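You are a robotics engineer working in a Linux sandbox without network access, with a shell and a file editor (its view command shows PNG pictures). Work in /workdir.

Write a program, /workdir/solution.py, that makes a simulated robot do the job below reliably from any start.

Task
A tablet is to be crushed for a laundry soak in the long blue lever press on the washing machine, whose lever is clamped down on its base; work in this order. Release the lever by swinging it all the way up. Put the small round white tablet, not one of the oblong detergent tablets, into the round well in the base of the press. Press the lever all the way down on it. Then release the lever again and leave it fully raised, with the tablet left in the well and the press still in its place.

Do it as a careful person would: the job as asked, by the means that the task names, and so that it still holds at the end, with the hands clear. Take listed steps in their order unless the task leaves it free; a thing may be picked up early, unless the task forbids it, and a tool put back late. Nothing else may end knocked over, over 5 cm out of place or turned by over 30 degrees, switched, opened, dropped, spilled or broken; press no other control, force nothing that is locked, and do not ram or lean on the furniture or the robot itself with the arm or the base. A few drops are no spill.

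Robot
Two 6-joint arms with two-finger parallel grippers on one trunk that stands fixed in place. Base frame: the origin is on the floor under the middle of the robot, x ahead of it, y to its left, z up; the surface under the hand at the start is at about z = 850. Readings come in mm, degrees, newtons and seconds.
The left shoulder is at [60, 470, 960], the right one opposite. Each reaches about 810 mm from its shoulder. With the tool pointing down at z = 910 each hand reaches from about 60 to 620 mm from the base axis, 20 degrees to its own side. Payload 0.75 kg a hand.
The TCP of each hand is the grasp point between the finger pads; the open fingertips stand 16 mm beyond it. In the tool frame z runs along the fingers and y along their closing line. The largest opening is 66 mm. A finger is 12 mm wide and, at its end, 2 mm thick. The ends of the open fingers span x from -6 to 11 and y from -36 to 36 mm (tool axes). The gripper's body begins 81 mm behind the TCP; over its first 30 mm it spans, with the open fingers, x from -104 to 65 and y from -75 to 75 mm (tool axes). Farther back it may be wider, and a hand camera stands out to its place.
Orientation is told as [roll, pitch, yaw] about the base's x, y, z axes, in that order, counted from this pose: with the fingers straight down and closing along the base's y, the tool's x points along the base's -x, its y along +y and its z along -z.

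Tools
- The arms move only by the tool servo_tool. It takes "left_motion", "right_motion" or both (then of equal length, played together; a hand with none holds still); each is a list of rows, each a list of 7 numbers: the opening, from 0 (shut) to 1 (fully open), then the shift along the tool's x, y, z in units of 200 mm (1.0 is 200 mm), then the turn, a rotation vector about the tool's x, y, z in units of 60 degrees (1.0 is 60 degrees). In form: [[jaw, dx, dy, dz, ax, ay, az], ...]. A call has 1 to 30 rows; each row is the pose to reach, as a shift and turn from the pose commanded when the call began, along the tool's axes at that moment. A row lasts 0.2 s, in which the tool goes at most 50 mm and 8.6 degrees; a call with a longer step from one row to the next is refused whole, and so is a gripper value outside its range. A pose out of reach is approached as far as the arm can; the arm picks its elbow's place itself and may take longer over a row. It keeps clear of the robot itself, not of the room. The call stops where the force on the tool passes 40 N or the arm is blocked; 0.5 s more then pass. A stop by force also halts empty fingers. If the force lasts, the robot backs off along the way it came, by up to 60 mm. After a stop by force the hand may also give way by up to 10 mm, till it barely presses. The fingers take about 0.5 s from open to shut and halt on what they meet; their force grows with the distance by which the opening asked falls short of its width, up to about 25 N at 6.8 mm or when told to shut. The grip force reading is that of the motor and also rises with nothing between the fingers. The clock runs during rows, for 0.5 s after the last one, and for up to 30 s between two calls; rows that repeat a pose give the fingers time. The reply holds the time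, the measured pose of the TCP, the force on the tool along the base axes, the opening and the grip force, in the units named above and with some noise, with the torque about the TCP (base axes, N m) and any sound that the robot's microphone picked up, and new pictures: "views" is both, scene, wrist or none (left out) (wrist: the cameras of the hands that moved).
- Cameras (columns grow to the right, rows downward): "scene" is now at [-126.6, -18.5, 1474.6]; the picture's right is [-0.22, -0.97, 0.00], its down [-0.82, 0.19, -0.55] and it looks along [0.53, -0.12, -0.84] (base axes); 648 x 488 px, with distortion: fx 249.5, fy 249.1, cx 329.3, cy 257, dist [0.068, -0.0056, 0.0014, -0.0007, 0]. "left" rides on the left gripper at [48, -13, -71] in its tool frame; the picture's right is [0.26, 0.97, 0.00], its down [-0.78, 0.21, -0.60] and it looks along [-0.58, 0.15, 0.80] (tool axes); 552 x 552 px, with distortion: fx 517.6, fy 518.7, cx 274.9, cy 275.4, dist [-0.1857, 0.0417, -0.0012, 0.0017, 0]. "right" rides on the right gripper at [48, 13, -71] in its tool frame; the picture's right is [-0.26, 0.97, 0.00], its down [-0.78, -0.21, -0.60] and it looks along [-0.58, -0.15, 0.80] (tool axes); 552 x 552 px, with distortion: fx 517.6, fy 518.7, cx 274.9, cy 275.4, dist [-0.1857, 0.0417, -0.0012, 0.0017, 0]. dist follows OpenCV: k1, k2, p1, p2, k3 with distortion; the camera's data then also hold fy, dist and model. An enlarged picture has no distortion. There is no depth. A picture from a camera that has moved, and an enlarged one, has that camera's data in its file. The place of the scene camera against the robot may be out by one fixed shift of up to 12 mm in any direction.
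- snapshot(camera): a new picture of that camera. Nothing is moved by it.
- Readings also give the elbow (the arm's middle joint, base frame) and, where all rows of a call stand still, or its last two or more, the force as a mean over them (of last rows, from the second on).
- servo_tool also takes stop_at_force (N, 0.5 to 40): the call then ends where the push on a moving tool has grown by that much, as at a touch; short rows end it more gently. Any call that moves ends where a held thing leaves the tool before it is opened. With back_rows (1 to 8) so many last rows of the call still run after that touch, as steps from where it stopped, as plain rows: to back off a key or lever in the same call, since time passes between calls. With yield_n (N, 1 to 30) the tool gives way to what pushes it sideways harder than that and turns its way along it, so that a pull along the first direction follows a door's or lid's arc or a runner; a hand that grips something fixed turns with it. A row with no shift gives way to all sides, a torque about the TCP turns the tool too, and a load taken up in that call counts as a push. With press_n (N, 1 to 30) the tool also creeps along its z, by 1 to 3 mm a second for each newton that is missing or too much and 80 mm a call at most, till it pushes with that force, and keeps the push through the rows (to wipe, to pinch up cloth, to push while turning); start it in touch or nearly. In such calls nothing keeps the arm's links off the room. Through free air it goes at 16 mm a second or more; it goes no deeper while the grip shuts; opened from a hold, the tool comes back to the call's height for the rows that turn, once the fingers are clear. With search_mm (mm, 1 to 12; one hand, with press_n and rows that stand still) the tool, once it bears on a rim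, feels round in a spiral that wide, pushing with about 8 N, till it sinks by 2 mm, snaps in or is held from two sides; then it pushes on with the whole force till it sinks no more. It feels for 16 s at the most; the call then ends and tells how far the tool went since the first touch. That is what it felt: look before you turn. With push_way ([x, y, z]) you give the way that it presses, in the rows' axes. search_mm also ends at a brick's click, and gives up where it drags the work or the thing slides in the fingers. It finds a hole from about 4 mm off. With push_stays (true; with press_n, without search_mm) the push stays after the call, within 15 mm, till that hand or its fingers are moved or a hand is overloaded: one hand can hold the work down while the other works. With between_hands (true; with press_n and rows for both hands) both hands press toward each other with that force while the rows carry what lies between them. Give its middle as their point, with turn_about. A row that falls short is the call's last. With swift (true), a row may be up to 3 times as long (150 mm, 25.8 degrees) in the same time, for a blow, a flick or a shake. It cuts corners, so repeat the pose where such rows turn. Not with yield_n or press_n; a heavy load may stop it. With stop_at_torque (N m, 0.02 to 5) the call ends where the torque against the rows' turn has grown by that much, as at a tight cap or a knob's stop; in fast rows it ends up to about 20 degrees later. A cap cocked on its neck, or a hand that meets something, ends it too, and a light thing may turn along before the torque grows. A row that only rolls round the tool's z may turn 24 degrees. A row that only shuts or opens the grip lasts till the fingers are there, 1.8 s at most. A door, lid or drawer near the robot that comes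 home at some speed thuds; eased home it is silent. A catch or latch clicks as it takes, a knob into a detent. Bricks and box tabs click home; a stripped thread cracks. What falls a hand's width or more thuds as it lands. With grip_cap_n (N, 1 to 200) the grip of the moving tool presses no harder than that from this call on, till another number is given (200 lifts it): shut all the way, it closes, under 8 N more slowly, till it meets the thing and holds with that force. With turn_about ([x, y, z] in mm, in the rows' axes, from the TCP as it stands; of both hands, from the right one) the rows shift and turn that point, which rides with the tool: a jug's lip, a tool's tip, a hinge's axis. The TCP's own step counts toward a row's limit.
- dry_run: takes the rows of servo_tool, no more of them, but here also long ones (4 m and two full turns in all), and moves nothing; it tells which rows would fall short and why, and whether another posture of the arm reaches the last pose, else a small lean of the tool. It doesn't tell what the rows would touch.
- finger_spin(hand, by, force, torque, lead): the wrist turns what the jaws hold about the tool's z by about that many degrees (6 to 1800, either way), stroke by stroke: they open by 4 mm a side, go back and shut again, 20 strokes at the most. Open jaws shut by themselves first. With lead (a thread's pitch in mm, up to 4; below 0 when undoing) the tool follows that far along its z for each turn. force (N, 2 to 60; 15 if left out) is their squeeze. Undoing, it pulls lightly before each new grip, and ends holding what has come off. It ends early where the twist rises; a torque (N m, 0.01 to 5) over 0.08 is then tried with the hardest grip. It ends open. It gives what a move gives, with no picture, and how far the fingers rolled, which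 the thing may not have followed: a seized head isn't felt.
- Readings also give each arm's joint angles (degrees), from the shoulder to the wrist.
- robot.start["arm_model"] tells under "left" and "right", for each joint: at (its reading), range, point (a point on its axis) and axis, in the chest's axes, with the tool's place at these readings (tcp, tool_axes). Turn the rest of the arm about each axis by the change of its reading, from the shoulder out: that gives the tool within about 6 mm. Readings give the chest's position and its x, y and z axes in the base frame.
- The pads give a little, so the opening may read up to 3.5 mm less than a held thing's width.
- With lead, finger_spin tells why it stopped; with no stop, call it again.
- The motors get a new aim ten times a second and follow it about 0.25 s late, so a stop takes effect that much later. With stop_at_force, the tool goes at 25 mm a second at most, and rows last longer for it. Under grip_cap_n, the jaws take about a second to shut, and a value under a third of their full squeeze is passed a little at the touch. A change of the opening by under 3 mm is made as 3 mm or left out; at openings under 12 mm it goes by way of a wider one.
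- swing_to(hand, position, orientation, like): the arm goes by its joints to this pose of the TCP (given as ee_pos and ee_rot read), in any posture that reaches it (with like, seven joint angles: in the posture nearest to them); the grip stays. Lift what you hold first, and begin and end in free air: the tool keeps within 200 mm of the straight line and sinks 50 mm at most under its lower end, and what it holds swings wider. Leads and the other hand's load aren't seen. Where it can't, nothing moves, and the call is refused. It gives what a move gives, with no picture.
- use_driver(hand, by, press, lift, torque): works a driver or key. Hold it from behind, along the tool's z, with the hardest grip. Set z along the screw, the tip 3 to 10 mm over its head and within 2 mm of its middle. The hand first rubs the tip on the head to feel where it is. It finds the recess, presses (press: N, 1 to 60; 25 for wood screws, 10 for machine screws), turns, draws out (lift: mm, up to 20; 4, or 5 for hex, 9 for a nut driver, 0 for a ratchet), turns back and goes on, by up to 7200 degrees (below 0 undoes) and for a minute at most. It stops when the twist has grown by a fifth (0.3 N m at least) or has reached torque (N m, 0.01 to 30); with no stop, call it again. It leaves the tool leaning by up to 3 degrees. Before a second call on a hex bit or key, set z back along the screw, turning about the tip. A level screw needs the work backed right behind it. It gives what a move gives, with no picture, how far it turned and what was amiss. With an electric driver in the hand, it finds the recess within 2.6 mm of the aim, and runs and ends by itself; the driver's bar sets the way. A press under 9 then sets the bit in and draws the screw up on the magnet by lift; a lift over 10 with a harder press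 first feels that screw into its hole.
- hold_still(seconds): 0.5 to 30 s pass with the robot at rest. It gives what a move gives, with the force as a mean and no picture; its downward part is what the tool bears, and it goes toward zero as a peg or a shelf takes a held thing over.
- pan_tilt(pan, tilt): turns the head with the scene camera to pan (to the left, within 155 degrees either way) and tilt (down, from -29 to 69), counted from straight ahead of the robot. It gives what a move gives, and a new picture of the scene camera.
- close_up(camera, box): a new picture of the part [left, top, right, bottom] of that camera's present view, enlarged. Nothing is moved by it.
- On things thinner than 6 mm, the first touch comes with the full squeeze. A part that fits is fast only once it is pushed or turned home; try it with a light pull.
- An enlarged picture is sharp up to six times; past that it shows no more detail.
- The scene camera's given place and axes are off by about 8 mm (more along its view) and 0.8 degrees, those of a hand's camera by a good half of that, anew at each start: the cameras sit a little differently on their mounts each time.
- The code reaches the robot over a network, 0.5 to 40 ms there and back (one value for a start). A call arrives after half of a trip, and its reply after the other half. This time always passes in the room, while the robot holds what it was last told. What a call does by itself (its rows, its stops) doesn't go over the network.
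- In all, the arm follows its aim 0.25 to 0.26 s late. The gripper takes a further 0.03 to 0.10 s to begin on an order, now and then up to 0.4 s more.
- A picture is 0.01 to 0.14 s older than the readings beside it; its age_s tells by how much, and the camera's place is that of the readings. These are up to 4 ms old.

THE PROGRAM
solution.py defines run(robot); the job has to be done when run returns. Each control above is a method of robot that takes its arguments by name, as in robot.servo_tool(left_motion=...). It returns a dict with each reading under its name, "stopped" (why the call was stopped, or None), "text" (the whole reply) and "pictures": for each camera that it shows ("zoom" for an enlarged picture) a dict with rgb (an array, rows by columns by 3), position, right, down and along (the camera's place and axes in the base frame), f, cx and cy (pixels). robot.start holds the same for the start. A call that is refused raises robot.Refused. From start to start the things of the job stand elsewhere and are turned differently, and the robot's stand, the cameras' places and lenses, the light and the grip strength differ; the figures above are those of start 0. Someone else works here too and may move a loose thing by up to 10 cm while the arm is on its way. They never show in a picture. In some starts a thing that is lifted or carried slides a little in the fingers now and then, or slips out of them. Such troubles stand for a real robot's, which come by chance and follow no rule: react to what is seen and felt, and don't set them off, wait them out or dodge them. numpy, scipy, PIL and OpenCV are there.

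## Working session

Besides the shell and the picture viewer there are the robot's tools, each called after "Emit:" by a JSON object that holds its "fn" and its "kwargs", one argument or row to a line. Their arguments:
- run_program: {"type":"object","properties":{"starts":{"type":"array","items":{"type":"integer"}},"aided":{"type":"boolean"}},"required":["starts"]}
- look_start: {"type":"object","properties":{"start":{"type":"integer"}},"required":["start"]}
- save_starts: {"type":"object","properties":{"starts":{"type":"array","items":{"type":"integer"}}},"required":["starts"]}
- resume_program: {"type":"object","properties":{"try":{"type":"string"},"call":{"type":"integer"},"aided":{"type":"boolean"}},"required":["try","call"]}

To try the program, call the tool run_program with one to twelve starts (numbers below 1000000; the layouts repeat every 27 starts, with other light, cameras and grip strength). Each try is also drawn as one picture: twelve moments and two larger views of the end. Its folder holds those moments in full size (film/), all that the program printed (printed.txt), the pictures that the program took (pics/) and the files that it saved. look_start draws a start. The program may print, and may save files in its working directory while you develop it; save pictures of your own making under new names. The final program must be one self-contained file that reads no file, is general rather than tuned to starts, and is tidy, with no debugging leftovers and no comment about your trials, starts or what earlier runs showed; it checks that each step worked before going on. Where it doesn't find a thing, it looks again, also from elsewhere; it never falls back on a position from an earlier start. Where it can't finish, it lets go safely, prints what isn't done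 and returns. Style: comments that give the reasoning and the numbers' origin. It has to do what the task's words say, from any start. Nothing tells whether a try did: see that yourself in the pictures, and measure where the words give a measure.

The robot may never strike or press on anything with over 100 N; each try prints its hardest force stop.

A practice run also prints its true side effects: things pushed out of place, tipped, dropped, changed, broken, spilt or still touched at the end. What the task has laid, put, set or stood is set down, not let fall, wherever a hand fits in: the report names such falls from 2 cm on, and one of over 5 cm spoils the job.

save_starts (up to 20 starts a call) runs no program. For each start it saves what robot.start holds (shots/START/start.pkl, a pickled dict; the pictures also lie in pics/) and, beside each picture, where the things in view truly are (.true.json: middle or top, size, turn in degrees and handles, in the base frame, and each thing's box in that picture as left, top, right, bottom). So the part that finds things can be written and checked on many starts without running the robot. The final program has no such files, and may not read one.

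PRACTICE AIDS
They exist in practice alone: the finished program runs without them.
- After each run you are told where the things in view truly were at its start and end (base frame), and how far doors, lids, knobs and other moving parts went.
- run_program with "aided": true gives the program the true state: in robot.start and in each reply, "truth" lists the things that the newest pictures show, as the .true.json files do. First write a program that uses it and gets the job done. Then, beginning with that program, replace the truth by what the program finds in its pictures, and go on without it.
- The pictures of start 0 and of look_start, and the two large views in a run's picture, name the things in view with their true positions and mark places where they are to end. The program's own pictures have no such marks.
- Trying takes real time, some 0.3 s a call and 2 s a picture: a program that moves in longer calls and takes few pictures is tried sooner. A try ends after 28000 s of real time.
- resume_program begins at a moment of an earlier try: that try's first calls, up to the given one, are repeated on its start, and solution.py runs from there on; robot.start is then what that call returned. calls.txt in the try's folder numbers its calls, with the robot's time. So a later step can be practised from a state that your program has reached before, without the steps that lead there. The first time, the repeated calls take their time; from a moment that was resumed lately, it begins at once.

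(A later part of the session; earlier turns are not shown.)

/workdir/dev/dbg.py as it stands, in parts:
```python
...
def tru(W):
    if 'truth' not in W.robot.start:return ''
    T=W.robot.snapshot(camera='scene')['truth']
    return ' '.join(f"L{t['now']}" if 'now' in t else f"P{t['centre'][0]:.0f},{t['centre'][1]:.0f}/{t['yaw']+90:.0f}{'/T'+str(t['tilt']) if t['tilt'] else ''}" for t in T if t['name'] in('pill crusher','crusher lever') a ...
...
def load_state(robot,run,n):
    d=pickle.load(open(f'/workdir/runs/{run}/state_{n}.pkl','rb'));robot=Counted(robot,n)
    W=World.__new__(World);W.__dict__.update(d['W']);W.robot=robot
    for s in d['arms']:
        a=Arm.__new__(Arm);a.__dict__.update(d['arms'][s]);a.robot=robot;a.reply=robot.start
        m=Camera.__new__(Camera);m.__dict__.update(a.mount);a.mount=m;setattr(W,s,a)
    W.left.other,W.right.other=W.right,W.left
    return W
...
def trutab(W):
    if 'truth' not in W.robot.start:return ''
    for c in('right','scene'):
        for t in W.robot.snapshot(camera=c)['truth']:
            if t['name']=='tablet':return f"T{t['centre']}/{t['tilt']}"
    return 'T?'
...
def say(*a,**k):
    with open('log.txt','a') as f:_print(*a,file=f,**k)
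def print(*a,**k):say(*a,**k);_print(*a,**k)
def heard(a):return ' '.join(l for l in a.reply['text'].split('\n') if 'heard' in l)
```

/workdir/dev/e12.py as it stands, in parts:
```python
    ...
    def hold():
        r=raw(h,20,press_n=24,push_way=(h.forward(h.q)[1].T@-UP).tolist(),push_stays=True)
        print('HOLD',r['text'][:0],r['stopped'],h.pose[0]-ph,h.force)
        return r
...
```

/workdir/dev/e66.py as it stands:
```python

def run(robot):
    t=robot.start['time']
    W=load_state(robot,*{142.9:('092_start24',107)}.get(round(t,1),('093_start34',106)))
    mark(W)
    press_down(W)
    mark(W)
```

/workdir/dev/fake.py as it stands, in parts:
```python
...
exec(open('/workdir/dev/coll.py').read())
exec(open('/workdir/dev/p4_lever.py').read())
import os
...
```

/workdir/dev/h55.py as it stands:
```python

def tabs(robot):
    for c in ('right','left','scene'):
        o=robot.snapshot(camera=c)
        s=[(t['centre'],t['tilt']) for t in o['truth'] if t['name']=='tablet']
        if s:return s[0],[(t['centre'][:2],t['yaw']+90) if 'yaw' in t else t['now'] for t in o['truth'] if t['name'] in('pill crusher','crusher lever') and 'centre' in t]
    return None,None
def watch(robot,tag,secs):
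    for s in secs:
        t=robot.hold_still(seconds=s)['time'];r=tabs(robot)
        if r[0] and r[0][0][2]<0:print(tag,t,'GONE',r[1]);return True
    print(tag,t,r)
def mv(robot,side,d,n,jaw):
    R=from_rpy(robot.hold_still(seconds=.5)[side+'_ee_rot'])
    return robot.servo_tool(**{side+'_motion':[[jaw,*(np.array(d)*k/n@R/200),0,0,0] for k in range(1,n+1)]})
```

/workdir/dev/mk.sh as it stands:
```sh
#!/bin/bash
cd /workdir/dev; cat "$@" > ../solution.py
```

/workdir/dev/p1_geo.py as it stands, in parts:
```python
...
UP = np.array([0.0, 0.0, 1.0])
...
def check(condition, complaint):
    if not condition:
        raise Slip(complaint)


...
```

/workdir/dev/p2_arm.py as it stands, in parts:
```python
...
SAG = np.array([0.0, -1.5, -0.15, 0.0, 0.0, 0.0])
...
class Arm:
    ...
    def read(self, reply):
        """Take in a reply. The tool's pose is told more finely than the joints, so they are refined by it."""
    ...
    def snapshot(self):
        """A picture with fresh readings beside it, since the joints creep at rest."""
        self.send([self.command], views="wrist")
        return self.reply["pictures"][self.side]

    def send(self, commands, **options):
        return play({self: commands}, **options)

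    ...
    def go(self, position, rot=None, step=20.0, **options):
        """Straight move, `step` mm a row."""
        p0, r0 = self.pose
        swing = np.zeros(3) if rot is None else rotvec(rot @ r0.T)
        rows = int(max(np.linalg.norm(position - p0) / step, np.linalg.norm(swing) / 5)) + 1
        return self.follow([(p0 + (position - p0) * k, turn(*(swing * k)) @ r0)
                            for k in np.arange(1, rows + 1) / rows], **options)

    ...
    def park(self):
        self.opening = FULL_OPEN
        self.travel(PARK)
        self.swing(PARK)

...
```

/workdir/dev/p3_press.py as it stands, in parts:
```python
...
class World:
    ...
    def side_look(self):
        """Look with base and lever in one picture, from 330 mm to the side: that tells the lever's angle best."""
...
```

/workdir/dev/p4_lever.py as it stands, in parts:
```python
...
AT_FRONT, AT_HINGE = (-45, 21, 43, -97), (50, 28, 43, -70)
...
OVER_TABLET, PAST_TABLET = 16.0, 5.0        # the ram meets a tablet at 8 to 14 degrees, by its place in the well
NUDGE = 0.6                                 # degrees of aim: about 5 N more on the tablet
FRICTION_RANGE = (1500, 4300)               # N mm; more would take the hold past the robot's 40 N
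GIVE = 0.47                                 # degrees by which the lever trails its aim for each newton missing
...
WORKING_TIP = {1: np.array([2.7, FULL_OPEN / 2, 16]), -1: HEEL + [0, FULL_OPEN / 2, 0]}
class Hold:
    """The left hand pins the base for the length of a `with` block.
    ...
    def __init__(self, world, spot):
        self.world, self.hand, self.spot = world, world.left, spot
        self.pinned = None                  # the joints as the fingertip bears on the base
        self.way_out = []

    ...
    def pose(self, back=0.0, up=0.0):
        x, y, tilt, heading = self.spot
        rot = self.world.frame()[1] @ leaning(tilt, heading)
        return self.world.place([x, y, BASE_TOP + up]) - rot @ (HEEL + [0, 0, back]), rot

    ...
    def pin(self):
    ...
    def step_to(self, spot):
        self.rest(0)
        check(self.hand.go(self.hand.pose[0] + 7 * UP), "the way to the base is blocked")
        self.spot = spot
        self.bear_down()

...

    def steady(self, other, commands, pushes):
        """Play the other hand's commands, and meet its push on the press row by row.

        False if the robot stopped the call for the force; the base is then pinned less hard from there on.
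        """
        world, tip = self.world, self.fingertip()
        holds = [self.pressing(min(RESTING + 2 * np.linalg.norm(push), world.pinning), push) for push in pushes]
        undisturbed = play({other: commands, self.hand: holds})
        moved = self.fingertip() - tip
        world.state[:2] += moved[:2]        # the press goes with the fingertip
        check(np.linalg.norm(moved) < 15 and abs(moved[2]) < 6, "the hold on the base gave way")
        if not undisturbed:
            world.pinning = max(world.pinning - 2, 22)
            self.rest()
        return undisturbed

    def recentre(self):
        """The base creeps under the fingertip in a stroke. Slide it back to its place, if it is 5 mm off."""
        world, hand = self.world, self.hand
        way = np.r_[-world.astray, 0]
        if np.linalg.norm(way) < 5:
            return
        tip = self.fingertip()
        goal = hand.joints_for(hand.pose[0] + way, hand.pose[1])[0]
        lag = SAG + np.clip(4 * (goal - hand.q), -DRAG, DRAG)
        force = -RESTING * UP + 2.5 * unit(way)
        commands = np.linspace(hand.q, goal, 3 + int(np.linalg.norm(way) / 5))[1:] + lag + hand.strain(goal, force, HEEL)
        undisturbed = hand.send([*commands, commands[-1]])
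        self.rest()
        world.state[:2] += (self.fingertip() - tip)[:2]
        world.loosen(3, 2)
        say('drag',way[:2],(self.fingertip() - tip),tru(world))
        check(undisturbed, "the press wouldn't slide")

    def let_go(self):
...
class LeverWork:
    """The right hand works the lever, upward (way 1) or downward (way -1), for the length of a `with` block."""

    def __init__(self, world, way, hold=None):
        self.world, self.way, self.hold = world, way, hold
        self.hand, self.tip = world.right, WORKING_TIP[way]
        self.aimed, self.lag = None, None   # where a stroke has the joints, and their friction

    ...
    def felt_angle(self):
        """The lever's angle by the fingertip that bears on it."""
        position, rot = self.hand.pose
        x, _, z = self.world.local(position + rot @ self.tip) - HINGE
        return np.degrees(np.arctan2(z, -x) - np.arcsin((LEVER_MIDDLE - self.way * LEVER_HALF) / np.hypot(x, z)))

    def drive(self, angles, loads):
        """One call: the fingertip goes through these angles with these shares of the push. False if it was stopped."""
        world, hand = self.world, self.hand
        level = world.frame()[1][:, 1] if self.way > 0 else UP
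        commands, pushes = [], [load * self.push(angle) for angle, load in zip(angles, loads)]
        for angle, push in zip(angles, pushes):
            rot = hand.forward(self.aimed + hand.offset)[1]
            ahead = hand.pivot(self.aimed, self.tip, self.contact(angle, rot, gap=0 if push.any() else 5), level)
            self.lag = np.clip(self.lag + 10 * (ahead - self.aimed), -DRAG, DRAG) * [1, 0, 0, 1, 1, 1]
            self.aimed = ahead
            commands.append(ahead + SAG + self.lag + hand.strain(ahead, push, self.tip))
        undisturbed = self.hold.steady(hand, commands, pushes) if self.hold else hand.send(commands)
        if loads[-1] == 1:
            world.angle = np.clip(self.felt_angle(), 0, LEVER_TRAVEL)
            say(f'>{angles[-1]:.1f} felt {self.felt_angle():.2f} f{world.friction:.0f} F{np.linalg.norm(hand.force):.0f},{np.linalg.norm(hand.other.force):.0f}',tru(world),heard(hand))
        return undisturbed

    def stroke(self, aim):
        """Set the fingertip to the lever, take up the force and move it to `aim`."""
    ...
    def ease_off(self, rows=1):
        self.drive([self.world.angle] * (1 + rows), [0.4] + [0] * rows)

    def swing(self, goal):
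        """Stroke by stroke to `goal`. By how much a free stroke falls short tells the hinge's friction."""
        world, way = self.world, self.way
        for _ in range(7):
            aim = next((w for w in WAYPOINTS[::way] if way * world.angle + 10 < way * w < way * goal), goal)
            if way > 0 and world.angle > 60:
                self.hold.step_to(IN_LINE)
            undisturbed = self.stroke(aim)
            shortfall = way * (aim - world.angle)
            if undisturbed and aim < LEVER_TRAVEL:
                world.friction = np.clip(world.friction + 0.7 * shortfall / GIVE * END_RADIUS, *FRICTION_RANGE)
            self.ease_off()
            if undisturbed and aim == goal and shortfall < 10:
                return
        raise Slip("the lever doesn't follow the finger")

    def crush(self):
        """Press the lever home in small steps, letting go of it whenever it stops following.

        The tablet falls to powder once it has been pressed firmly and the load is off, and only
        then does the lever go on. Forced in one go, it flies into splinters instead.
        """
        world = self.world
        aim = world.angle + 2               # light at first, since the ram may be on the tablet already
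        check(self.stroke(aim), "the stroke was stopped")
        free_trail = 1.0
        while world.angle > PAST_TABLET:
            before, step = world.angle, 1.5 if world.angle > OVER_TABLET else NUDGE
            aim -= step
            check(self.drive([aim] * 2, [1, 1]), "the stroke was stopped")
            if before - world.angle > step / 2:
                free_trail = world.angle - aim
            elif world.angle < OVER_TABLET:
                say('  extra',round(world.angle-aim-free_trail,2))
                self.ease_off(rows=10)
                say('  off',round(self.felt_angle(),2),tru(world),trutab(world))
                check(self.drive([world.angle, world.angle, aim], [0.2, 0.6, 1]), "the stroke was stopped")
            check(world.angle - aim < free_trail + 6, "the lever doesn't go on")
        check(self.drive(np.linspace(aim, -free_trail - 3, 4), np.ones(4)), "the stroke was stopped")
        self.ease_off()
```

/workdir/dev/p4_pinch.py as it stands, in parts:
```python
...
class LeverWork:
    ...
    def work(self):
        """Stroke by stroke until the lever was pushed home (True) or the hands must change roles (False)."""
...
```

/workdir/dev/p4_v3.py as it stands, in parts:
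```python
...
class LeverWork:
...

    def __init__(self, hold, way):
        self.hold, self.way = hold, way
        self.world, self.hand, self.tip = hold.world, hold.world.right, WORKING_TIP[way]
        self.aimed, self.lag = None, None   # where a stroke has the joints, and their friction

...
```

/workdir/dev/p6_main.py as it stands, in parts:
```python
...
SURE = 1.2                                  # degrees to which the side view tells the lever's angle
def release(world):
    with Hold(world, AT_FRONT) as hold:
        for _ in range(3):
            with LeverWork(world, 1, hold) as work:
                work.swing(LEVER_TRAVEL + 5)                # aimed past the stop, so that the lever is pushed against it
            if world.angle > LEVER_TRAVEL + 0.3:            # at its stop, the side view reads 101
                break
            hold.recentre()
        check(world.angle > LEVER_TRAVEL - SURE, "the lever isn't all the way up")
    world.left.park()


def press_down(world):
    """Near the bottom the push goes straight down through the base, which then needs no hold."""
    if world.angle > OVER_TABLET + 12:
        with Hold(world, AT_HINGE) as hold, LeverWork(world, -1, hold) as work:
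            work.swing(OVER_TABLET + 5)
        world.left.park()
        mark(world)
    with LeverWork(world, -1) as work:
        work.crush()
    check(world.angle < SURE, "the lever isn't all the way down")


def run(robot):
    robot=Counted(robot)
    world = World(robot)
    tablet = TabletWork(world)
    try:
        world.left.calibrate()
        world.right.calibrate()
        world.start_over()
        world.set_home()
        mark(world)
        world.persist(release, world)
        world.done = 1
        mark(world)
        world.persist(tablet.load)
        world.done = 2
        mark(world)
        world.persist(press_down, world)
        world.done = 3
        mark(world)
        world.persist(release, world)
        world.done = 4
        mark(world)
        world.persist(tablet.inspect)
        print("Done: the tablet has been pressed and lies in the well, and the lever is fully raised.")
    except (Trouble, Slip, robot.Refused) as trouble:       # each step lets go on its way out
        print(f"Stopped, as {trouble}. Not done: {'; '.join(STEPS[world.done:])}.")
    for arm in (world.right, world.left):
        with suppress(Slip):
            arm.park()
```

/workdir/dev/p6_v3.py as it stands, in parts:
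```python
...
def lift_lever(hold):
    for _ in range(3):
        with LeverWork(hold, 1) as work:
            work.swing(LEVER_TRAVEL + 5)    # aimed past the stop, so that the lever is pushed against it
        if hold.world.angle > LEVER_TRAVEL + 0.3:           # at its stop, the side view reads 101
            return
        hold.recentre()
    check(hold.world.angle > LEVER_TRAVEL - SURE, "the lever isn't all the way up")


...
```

```bash
cd /workdir/dev; python3 - <<'EOF'
from ed import sub
s=open('p4_lever.py').read()
a=s.index('    def steady(self');b=s.index('    def recentre(self')
s=s[:a]+s[b:]
s=s.replace('''    def __init__(self, world, way, hold=None):
        self.world, self.way, self.hold = world, way, hold
        self.hand, self.tip = world.right, WORKING_TIP[way]
''','''    def __init__(self, hold, way):
        self.hold, self.way = hold, way
        self.world, self.hand, self.tip = hold.world, hold.world.right, WORKING_TIP[way]
''')
old=open('p4_v3.py').read()
a=s.index('    def drive(self');b=s.index('    def swing(self')
s=s[:a]+old[old.index('    def drive(self'):old.index('    def swing(self')]+s[b:]
a=s.index('    def crush(self')
s=s[:a]+'''    def crush(self):
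        """Press the lever home in small steps, with a pause whenever the tablet has stopped it.

        The tablet falls to powder once it has been pressed firmly and the hands are off, and
        only then does the lever go on. Forced in one go, it flies into splinters instead.
        """
        world = self.world
        aim = world.angle + 2               # light at first, since the ram may be on the tablet already
        check(self.stroke(aim), "the stroke was stopped")
        free_trail = -1.0                   # by how much the lever trails its aim while nothing is under it
        while world.angle > PAST_TABLET:
            before, step = world.angle, 1.5 if world.angle > OVER_TABLET else NUDGE
            aim -= step
            check(self.drive([aim] * 2, [1, 1]), "the stroke was stopped")
            if before - world.angle > 0.6 * step:
                free_trail = world.angle - aim
            elif world.angle < OVER_TABLET and world.angle - aim > free_trail + FIRM:
                say('  extra',round(world.angle-aim-free_trail,2))
                self.ease_off()
                self.hold.step_to(self.hold.spot)
                say('  off',round(self.felt_angle(),2),tru(world),trutab(world))
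                check(self.drive([world.angle, world.angle, aim, aim], [0.2, 0.6, 1, 1]), "the stroke was stopped")
            check(world.angle - aim < free_trail + 6, "the lever doesn't go on")
        check(self.drive(np.linspace(aim, -free_trail - 3, 4), np.ones(4)), "the stroke was stopped")
        self.ease_off()
'''
s=s.replace('''FRICTION_RANGE =''','''FIRM = 0.9
FRICTION_RANGE =''')
open('p4_lever.py','w').write(s)
s=open('p6_main.py').read()
s=s.replace('LeverWork(world, 1, hold)','LeverWork(hold, 1)')
a=s.index('def press_down');b=s.index('def run(robot)')
s=s[:a]+'''def press_down(world):
    with Hold(world, AT_HINGE) as hold, LeverWork(hold, -1) as work:
        if world.angle > OVER_TABLET + 12:
            work.swing(OVER_TABLET + 5)
        work.crush()
    world.left.park()
    check(world.angle < SURE, "the lever isn't all the way down")


'''+s[b:]
open('p6_main.py','w').write(s)
EOF
./mk.sh p1_geo.py p2_arm.py p3_press.py p4_lever.py p5_tablet.py p6_main.py dbg.py h55.py e66.py; python3 -c "import ast;ast.parse(open('/workdir/solution.py').read())"
```

```text
(no output)
```

Emit:
{"fn": "resume_program", "kwargs": {
  "try": "092_start24",
  "call": 107,
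  "aided": true
}}

```text
start 24: the program crashed; ended at 277 s after 151 calls; force stops 0; side effects: tablet broken; picture: runs/115_start24/film.png
truly, at the start (base frame, mm): crusher lever middle [380.0, 0.0, 885.0], turned to 0.0 degrees (shut -100.0, open 0.0); tablet middle [373.0, -120.0, 879.0], turned 90.0 degrees; pill crusher top [413.0, 0.0, 863.0], turned -90.0 degrees; gall soap bar middle [373.0, -120.0, 863.0], turned 90.0 degrees; pill crusher middle [383.0, 0.0, 872.0], turned -90.0 degrees; button middle [393.0, 100.0, 852.0], turned 90.0 degrees; bottle cap middle [643.0, 20.0, 1063.0], turned -90.0 degrees; dosing cup middle [543.0, 140.0, 880.0], turned 90.0 degrees; washing machine program dial middle [299.0, -65.0, 776.0], turned to -0.0 degrees (shut 0.0, open 315.0); washing machine soap drawer middle [390.0, 116.0, 770.0], slid to 0.0 (shut 0.0, open 200.0); sponge middle [500.0, -280.0, 866.0]; washing machine power button middle [307.0, -220.0, 760.0], slid to -0.0 (shut 0.0, open 2.0); laundry liquid bottle middle [643.0, 20.0, 959.0], turned -90.0 degrees
truly, at the end (base frame, mm): crusher lever middle [387.0, -8.0, 897.0], turned to -8.4 degrees (shut -100.0, open 0.0); tablet middle [-10723.0, 58796.0, -59997.0], turned 90.0 degrees; pill crusher top [419.0, -12.0, 863.0], turned -96.0 degrees; button middle [393.0, 100.0, 852.0], turned 90.0 degrees; dosing cup middle [543.0, 140.0, 880.0], turned 90.0 degrees; pill crusher middle [389.0, -8.0, 872.0], turned -96.0 degrees; gall soap bar middle [375.0, -118.0, 863.0], turned 90.0 degrees; washing machine program dial middle [299.0, -65.0, 776.0], turned to -0.0 degrees (shut 0.0, open 315.0); washing machine soap drawer middle [390.0, 116.0, 770.0],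 slid to 0.0 (shut 0.0, open 200.0); cleaning cloth middle [468.0, 402.0, 853.0], its own corners [[579.0, 288.0, 854.0], [584.0, 505.0, 853.0], [364.0, 512.0, 854.0], [359.0, 294.0, 853.0]], 100% lying open; laundry liquid bottle middle [643.0, 20.0, 959.0], turned -90.0 degrees; bottle cap middle [643.0, 20.0, 1063.0], turned -90.0 degrees; sponge middle [500.0, -280.0, 866.0]; face cloth middle [727.0, 402.0, 853.0], its own corners [[827.0, 299.0, 853.0], [832.0, 496.0, 854.0], [634.0, 502.0, 854.0], [628.0, 305.0, 854.0]], 100% lying open
truly, parts that move: crusher lever turns from -100 (shut) to 0 (open) degrees: 0 at the start, -100 to 0 on the way, -8.4 at the end; washing machine program dial turns from 0 (shut) to 315 (open) degrees: -0 at the start, -0 to -0 on the way, -0 at the end; washing machine soap drawer slides from 0 (shut) to 200 (open) mm: 0 at the start, 0 to 0 on the way, 0 at the end; washing machine power button slides from 0 (shut) to 2 (open) mm: -0 at the start, -0 to -0 on the way, -0 at the end; washer tap turns from 0 (shut) to 90 (open) degrees: 90 at the start, 90 to 90 on the way, 90 at the end; spray bottle trigger turns from 0 (shut) to 20 (open) degrees: -0 at the start, -0 to -0 on the way, -0 at the end
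Traceback (most recent call last):
  File "solution.py", line 1455, in run
    press_down(W)
    ~~~~~~~~~~^^^
  File "solution.py", line 1335, in press_down
    work.crush()
    ~~~~~~~~~~^^
  File "solution.py", line 1060, in crush
    self.hold.step_to(self.hold.spot)
    ~~~~~~~~~~~~~~~~~^^^^^^^^^^^^^^^^
  File "solution.py", line 867, in step_to
    self.bear_down()
    ~~~~~~~~~~~~~~^^
  File "solution.py", line 878, in bear_down
    check(-9 < self.fingertip()[2] - TOP_Z - BASE_TOP < 7, "the fingertip isn't on the base")
    ~~~~~^^^^^^^^^^^^^^^^^^^^^^^^^^^^^^^^^^^^^^^^^^^^^^^^^^^^^^^^^^^^^^^^^^^^^^^^^^^^^^^^^^^^
  File "solution.py", line 28, in check
    raise Slip(complaint)
<run_path>.Slip: the fingertip isn't on the base
```

```bash
cd /workdir/runs; cat 115_start24/log.txt | cut -c1-130
```

```text
[107] pin [50.5 27.5 12.6]
drag [6.6 1.2] [ 5.5  0.3 -0.5] L-99.9 P388,-2/0
>72.0 felt 70.15 f2756 H[-1.2 -0.3 -0.7] F20,30 L-70.7 P387,-3/0 
>38.0 felt 37.66 f2268 H[-0.4  0.  -0.7] F13,27 L-37.4 P386,-3/0 
>21.0 felt 22.46 f2179 H[ 0.2  0.3 -0.7] F13,26 L-21.8 P386,-3/0 
>24.5 felt 22.35 f2565 H[-0.3 -0.3 -0.8] F12,24 L-21.4 P386,-3/0 
>23.0 felt 22.11 f2565 H[0. 0. 0.] F13,26 L-21.2 P386,-3/0 
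>21.5 felt 20.62 f2565 H[0. 0. 0.] F13,26 L-19.7 P386,-3/0 
>20.0 felt 19.32 f2565 H[-0.   0.1  0. ] F13,25 L-18.3 P386,-3/0 
>18.5 felt 18.07 f2565 H[ 0.  0. -0.] F16,26 L-17.1 P386,-3/0 
>17.0 felt 15.90 f2565 H[ 0.  0. -0.] F13,26 L-14.8 P386,-3/0 
>16.4 felt 15.61 f2565 H[0. 0. 0.] F11,25 L-14.6 P386,-3/0 
>15.8 felt 14.91 f2565 H[-0.  -0.  -0.1] F11,25 L-13.8 P386,-3/0 
>15.2 felt 14.04 f2565 H[-0. -0.  0.] F14,26 L-12.9 P386,-3/0 
>14.6 felt 13.82 f2565 H[0. 0. 0.] F12,25 L-12.6 P386,-3/0 
>14.0 felt 13.06 f2565 H[0. 0. 0.] F13,25 L-11.8 P386,-3/0 
>13.4 felt 12.95 f2565 H[0. 0. 0.] F14,26 L-11.7 P386,-3/0 
>12.8 felt 12.09 f2565 H[0. 0. 0.] F12,24 L-10.9 P386,-3/0 
>12.2 felt 11.28 f2565 H[0. 0. 0.] F11,25 L-10.0 P386,-3/0 
>11.6 felt 10.86 f2565 H[0. 0. 0.] F12,26 L-9.5 P386,-3/0 
>11.0 felt 10.45 f2565 H[0. 0. 0.] F12,26 L-9.1 P386,-3/0 
>10.4 felt 10.24 f2565 H[-0.   0.1  0. ] F13,26 L-8.9 P386,-3/0 
>9.8 felt 10.14 f2565 H[-0.  -0.  -0.1] F14,26 L-8.8 P386,-3/0 
>9.2 felt 10.10 f2565 H[-0.   0.1  0. ] F17,27 L-8.8 P386,-3/0 
  extra 1.46
pin [50.7 28.2 12.4]
  off 11.48 L-9.0 P387,-6/-1 T[410.0, -5.0, 869.0]/0
>9.2 felt 9.84 f2565 H[ 0.1 -0.  -0.8] F17,25 L-8.4 P387,-5/-1 
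>8.6 felt 9.81 f2565 H[ 0.1  0.3 -0.1] F18,26 L-8.4 P387,-5/-2 
  extra 1.76
pin [50.6 27.  12.6]
  off 11.96 L-8.9 P389,-9/-3 T[412.0, -8.0, 869.0]/0
>8.6 felt 9.74 f2565 H[ 0.2  0.1 -0.9] F18,25 L-8.4 P389,-8/-3 
>8.0 felt 9.78 f2565 H[0.1 0.1 0. ] F19,25 L-8.3 P389,-8/-3 
  extra 2.33
pin [49.2 28.8  9.9]
  off 11.99 L-8.9 P389,-10/-4 T[412.0, -9.0, 869.0]/0
>8.0 felt 9.73 f2565 H[ 0.7  2.4 -3.1] F19,26 L-8.2 P389,-10/-4 
>7.4 felt 9.65 f2565 H[ 0.8  1.2 -1.3] F19,25 L-8.1 P389,-9/-5 heard: crash
  extra 2.8
pin [47.9 29.6  4.4]
  off 12.02 L-8.5 P389,-9/-6 T[-10723.0, 58796.0, -59997.0]/4
>7.4 felt 9.43 f2565 H[-1.   1.3 -4.3] F18,24 L-7.8 P389,-9/-5 
>6.8 felt 9.39 f2565 H[ 0.1  0.  -0. ] F20,24 L-7.7 P389,-9/-6 
  extra 3.15
pin [46.6 31.9  0.8]
```

```bash
cd /workdir/runs; awk 'NR>=176' 115_start24/calls.txt | tr '\n' ';'; cd ../dev; cat > e67.py <<'EOF'
def run(robot):
    t0=robot.start['time'];print(t0,tabs(robot))
    o=mv(robot,'left',[0,0,22],3,0);print(o['time'],o['left_ee_pos'],robot.start['left_ee_pos'])
    for i in range(30):
        t=robot.hold_still(seconds=.5 if i<14 else 2)['time'];r=tabs(robot)
        if r[0] and r[0][0][2]<0:print('GONE',round(t-o['time'],1),r);return
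    print('stays',t-o['time'],r)
EOF
./mk.sh p1_geo.py h55.py e67.py
```

```text
176 214.3 s snapshot;177 215.2 s servo_tool;178 215.2 s snapshot;179 216.1 s servo_tool;180 216.1 s snapshot;181 217.1 s servo_tool;182 217.1 s snapshot;183 218.0 s servo_tool;184 218.0 s snapshot;185 218.9 s servo_tool;186 219.8 s servo_tool;187 220.8 s servo_tool;188 221.7 s servo_tool;189 223.0 s servo_tool;190 224.0 s servo_tool;191 224.9 s servo_tool;192 224.9 s snapshot;193 224.9 s snapshot;194 226.3 s servo_tool;195 226.3 s snapshot;196 227.2 s servo_tool;197 227.2 s snapshot;198 228.2 s servo_tool;199 229.1 s servo_tool;200 230.1 s servo_tool;201 231.0 s servo_tool;202 231.9 s servo_tool;203 233.2 s servo_tool;204 234.1 s servo_tool;205 235.0 s servo_tool;206 235.0 s snapshot;207 235.0 s snapshot;208 236.4 s servo_tool;209 236.4 s snapshot;210 237.3 s servo_tool;211 237.3 s snapshot;212 238.2 s servo_tool;213 239.1 s servo_tool;214 240.0 s servo_tool;215 240.9 s servo_tool;216 241.9 s servo_tool;217 242.8 s servo_tool;218 244.1 s servo_tool;219 245.0 s servo_tool;220 245.9 s servo_tool;221 245.9 s snapshot;222 245.9 s snapshot;223 247.3 s servo_tool;224 247.3 s snapshot;225 248.2 s servo_tool;226 248.2 s snapshot;227 249.3 s servo_tool;228 250.2 s servo_tool;229 251.2 s servo_tool;230 252.1 s servo_tool;231 253.0 s servo_tool;232 253.9 s servo_tool;233 254.8 s servo_tool;234 255.7 s servo_tool;235 256.6 s servo_tool;236 257.9 s servo_tool;237 258.9 s servo_tool;238 259.8 s servo_tool;239 259.8 s snapshot;240 259.8 s snapshot;241 261.1 s servo_tool;242 261.1 s snapshot;243 262.1 s servo_tool;244 262.1 s snapshot;245 263.0 s servo_tool;246 263.9 s servo_tool;247 264.8 s servo_tool;248 265.9 s servo_tool;249 266.9 s servo_tool;250 268.2 s servo_tool;251 269.1 s servo_tool;252 270.0 s servo_tool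;253 270.9 s servo_tool;254 272.2 s servo_tool;255 273.1 s servo_tool;256 274.1 s servo_tool;257 275.6 s servo_tool;258 277.3 s servo_tool;
```

Emit:
{"fn": "resume_program", "kwargs": {
  "try": "115_start24",
  "call": 186,
  "aided": true
}}

```text
start 24: the program ran to its end; ended at 277 s after 125 calls; force stops 0; side effects: none; picture: runs/116_start24/film.png
truly, at the start (base frame, mm): crusher lever middle [380.0, 0.0, 885.0], turned to 0.0 degrees (shut -100.0, open 0.0); tablet middle [373.0, -120.0, 879.0], turned 90.0 degrees; pill crusher top [413.0, 0.0, 863.0], turned -90.0 degrees; gall soap bar middle [373.0, -120.0, 863.0], turned 90.0 degrees; pill crusher middle [383.0, 0.0, 872.0], turned -90.0 degrees; button middle [393.0, 100.0, 852.0], turned 90.0 degrees; bottle cap middle [643.0, 20.0, 1063.0], turned -90.0 degrees; dosing cup middle [543.0, 140.0, 880.0], turned 90.0 degrees; washing machine program dial middle [299.0, -65.0, 776.0], turned to -0.0 degrees (shut 0.0, open 315.0); washing machine soap drawer middle [390.0, 116.0, 770.0], slid to 0.0 (shut 0.0, open 200.0); sponge middle [500.0, -280.0, 866.0]; washing machine power button middle [307.0, -220.0, 760.0], slid to -0.0 (shut 0.0, open 2.0); laundry liquid bottle middle [643.0, 20.0, 959.0], turned -90.0 degrees
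truly, at the end (base frame, mm): crusher lever middle [384.0, -2.0, 898.0], turned to -9.0 degrees (shut -100.0, open 0.0); pill crusher top [416.0, -2.0, 863.0], turned -90.0 degrees; pill crusher middle [386.0, -2.0, 872.0], turned -90.0 degrees; button middle [393.0, 100.0, 852.0], turned 90.0 degrees; dosing cup middle [543.0, 140.0, 880.0], turned 90.0 degrees; washing machine soap drawer middle [390.0, 116.0, 770.0], slid to 0.0 (shut 0.0, open 200.0); gall soap bar middle [375.0, -118.0, 863.0], turned 90.0 degrees; washing machine program dial middle [299.0, -65.0, 776.0], turned to -0.0 degrees (shut 0.0, open 315.0); laundry liquid bottle middle [643.0, 20.0, 959.0], turned -90.0 degrees; bottle cap middle [643.0, 20.0, 1063.0], turned -90.0 degrees; sponge middle [500.0, -280.0, 866.0]; detergent tablet middle [684.0, -170.0, 861.0], turned 96.0 degrees; tablet tub middle [663.0, -200.0, 872.0], turned 90.0 degrees; cleaning cloth middle [468.0, 402.0, 853.0], its own corners [[579.0, 288.0, 854.0], [584.0, 505.0, 853.0], [364.0, 512.0, 854.0], [359.0, 294.0, 853.0]], 100% lying open; detergent tablet middle [684.0, -230.0, 861.0], turned 90.0 degrees; washer tap middle [833.0, 0.0, 1020.0], turned to 90.0 degrees (shut 0.0, open 90.0)
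truly, parts that move: crusher lever turns from -100 (shut) to 0 (open) degrees: 0 at the start, -100 to 0 on the way, -9 at the end; washing machine program dial turns from 0 (shut) to 315 (open) degrees: -0 at the start, -0 to -0 on the way, -0 at the end; washing machine soap drawer slides from 0 (shut) to 200 (open) mm: 0 at the start, 0 to 0 on the way, 0 at the end; washing machine power button slides from 0 (shut) to 2 (open) mm: -0 at the start, -0 to -0 on the way, -0 at the end; spray bottle trigger turns from 0 (shut) to 20 (open) degrees: -0 at the start, -0 to -0 on the way, -0 at the end; washer tap turns from 0 (shut) to 90 (open) degrees: 90 at the start, 90 to 90 on the way, 90 at the end
219.8 (None, None)
222.2 [434.3, 44.2, 889.9] [436.3, 41.8, 882.2]
stays 55.19999999999999 (None, None)
```

Emit:
{"fn": "resume_program", "kwargs": {
  "try": "115_start24",
  "call": 199,
  "aided": true
}}

```text
start 24: the program ran to its end; ended at 286 s after 125 calls; force stops 0; side effects: none; picture: runs/117_start24/film.png
truly, at the start (base frame, mm): crusher lever middle [380.0, 0.0, 885.0], turned to 0.0 degrees (shut -100.0, open 0.0); tablet middle [373.0, -120.0, 879.0], turned 90.0 degrees; pill crusher top [413.0, 0.0, 863.0], turned -90.0 degrees; gall soap bar middle [373.0, -120.0, 863.0], turned 90.0 degrees; pill crusher middle [383.0, 0.0, 872.0], turned -90.0 degrees; button middle [393.0, 100.0, 852.0], turned 90.0 degrees; bottle cap middle [643.0, 20.0, 1063.0], turned -90.0 degrees; dosing cup middle [543.0, 140.0, 880.0], turned 90.0 degrees; washing machine program dial middle [299.0, -65.0, 776.0], turned to -0.0 degrees (shut 0.0, open 315.0); washing machine soap drawer middle [390.0, 116.0, 770.0], slid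 to 0.0 (shut 0.0, open 200.0); sponge middle [500.0, -280.0, 866.0]; washing machine power button middle [307.0, -220.0, 760.0], slid to -0.0 (shut 0.0, open 2.0); laundry liquid bottle middle [643.0, 20.0, 959.0], turned -90.0 degrees
truly, at the end (base frame, mm): crusher lever middle [385.0, -4.0, 898.0], turned to -9.0 degrees (shut -100.0, open 0.0); pill crusher top [416.0, -4.0, 863.0], turned -91.0 degrees; pill crusher middle [386.0, -4.0, 872.0], turned -91.0 degrees; button middle [393.0, 100.0, 852.0], turned 90.0 degrees; dosing cup middle [543.0, 140.0, 880.0], turned 90.0 degrees; washing machine soap drawer middle [390.0, 116.0, 770.0], slid to 0.0 (shut 0.0, open 200.0); gall soap bar middle [375.0, -118.0, 863.0], turned 90.0 degrees; washing machine program dial middle [299.0, -65.0, 776.0], turned to -0.0 degrees (shut 0.0, open 315.0); laundry liquid bottle middle [643.0, 20.0, 959.0], turned -90.0 degrees; bottle cap middle [643.0, 20.0, 1063.0], turned -90.0 degrees; sponge middle [500.0, -280.0, 866.0]; detergent tablet middle [684.0, -170.0, 861.0], turned 96.0 degrees; tablet tub middle [663.0, -200.0, 872.0], turned 90.0 degrees; detergent tablet middle [684.0, -230.0, 861.0], turned 90.0 degrees; cleaning cloth middle [468.0, 402.0, 853.0], its own corners [[579.0, 288.0, 854.0], [584.0, 505.0, 853.0], [364.0, 512.0, 854.0], [359.0, 294.0, 853.0]], 100% lying open; washer tap middle [833.0, 0.0, 1020.0], turned to 90.0 degrees (shut 0.0, open 90.0)
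truly, parts that move: crusher lever turns from -100 (shut) to 0 (open) degrees: 0 at the start, -9 to 0 on the way, -9 at the end; washing machine program dial turns from 0 (shut) to 315 (open) degrees: -0 at the start, -0 to -0 on the way, -0 at the end; washing machine soap drawer slides from 0 (shut) to 200 (open) mm: 0 at the start, 0 to 0 on the way, 0 at the end; washing machine power button slides from 0 (shut) to 2 (open) mm: -0 at the start, -0 to -0 on the way, -0 at the end; washer tap turns from 0 (shut) to 90 (open) degrees: 90 at the start, 90 to 90 on the way, 90 at the end
229.1 (None, None)
231.3 [437.0, 43.7, 888.4] [440.1, 40.9, 881.9]
stays 55.099999999999966 (None, None)
```

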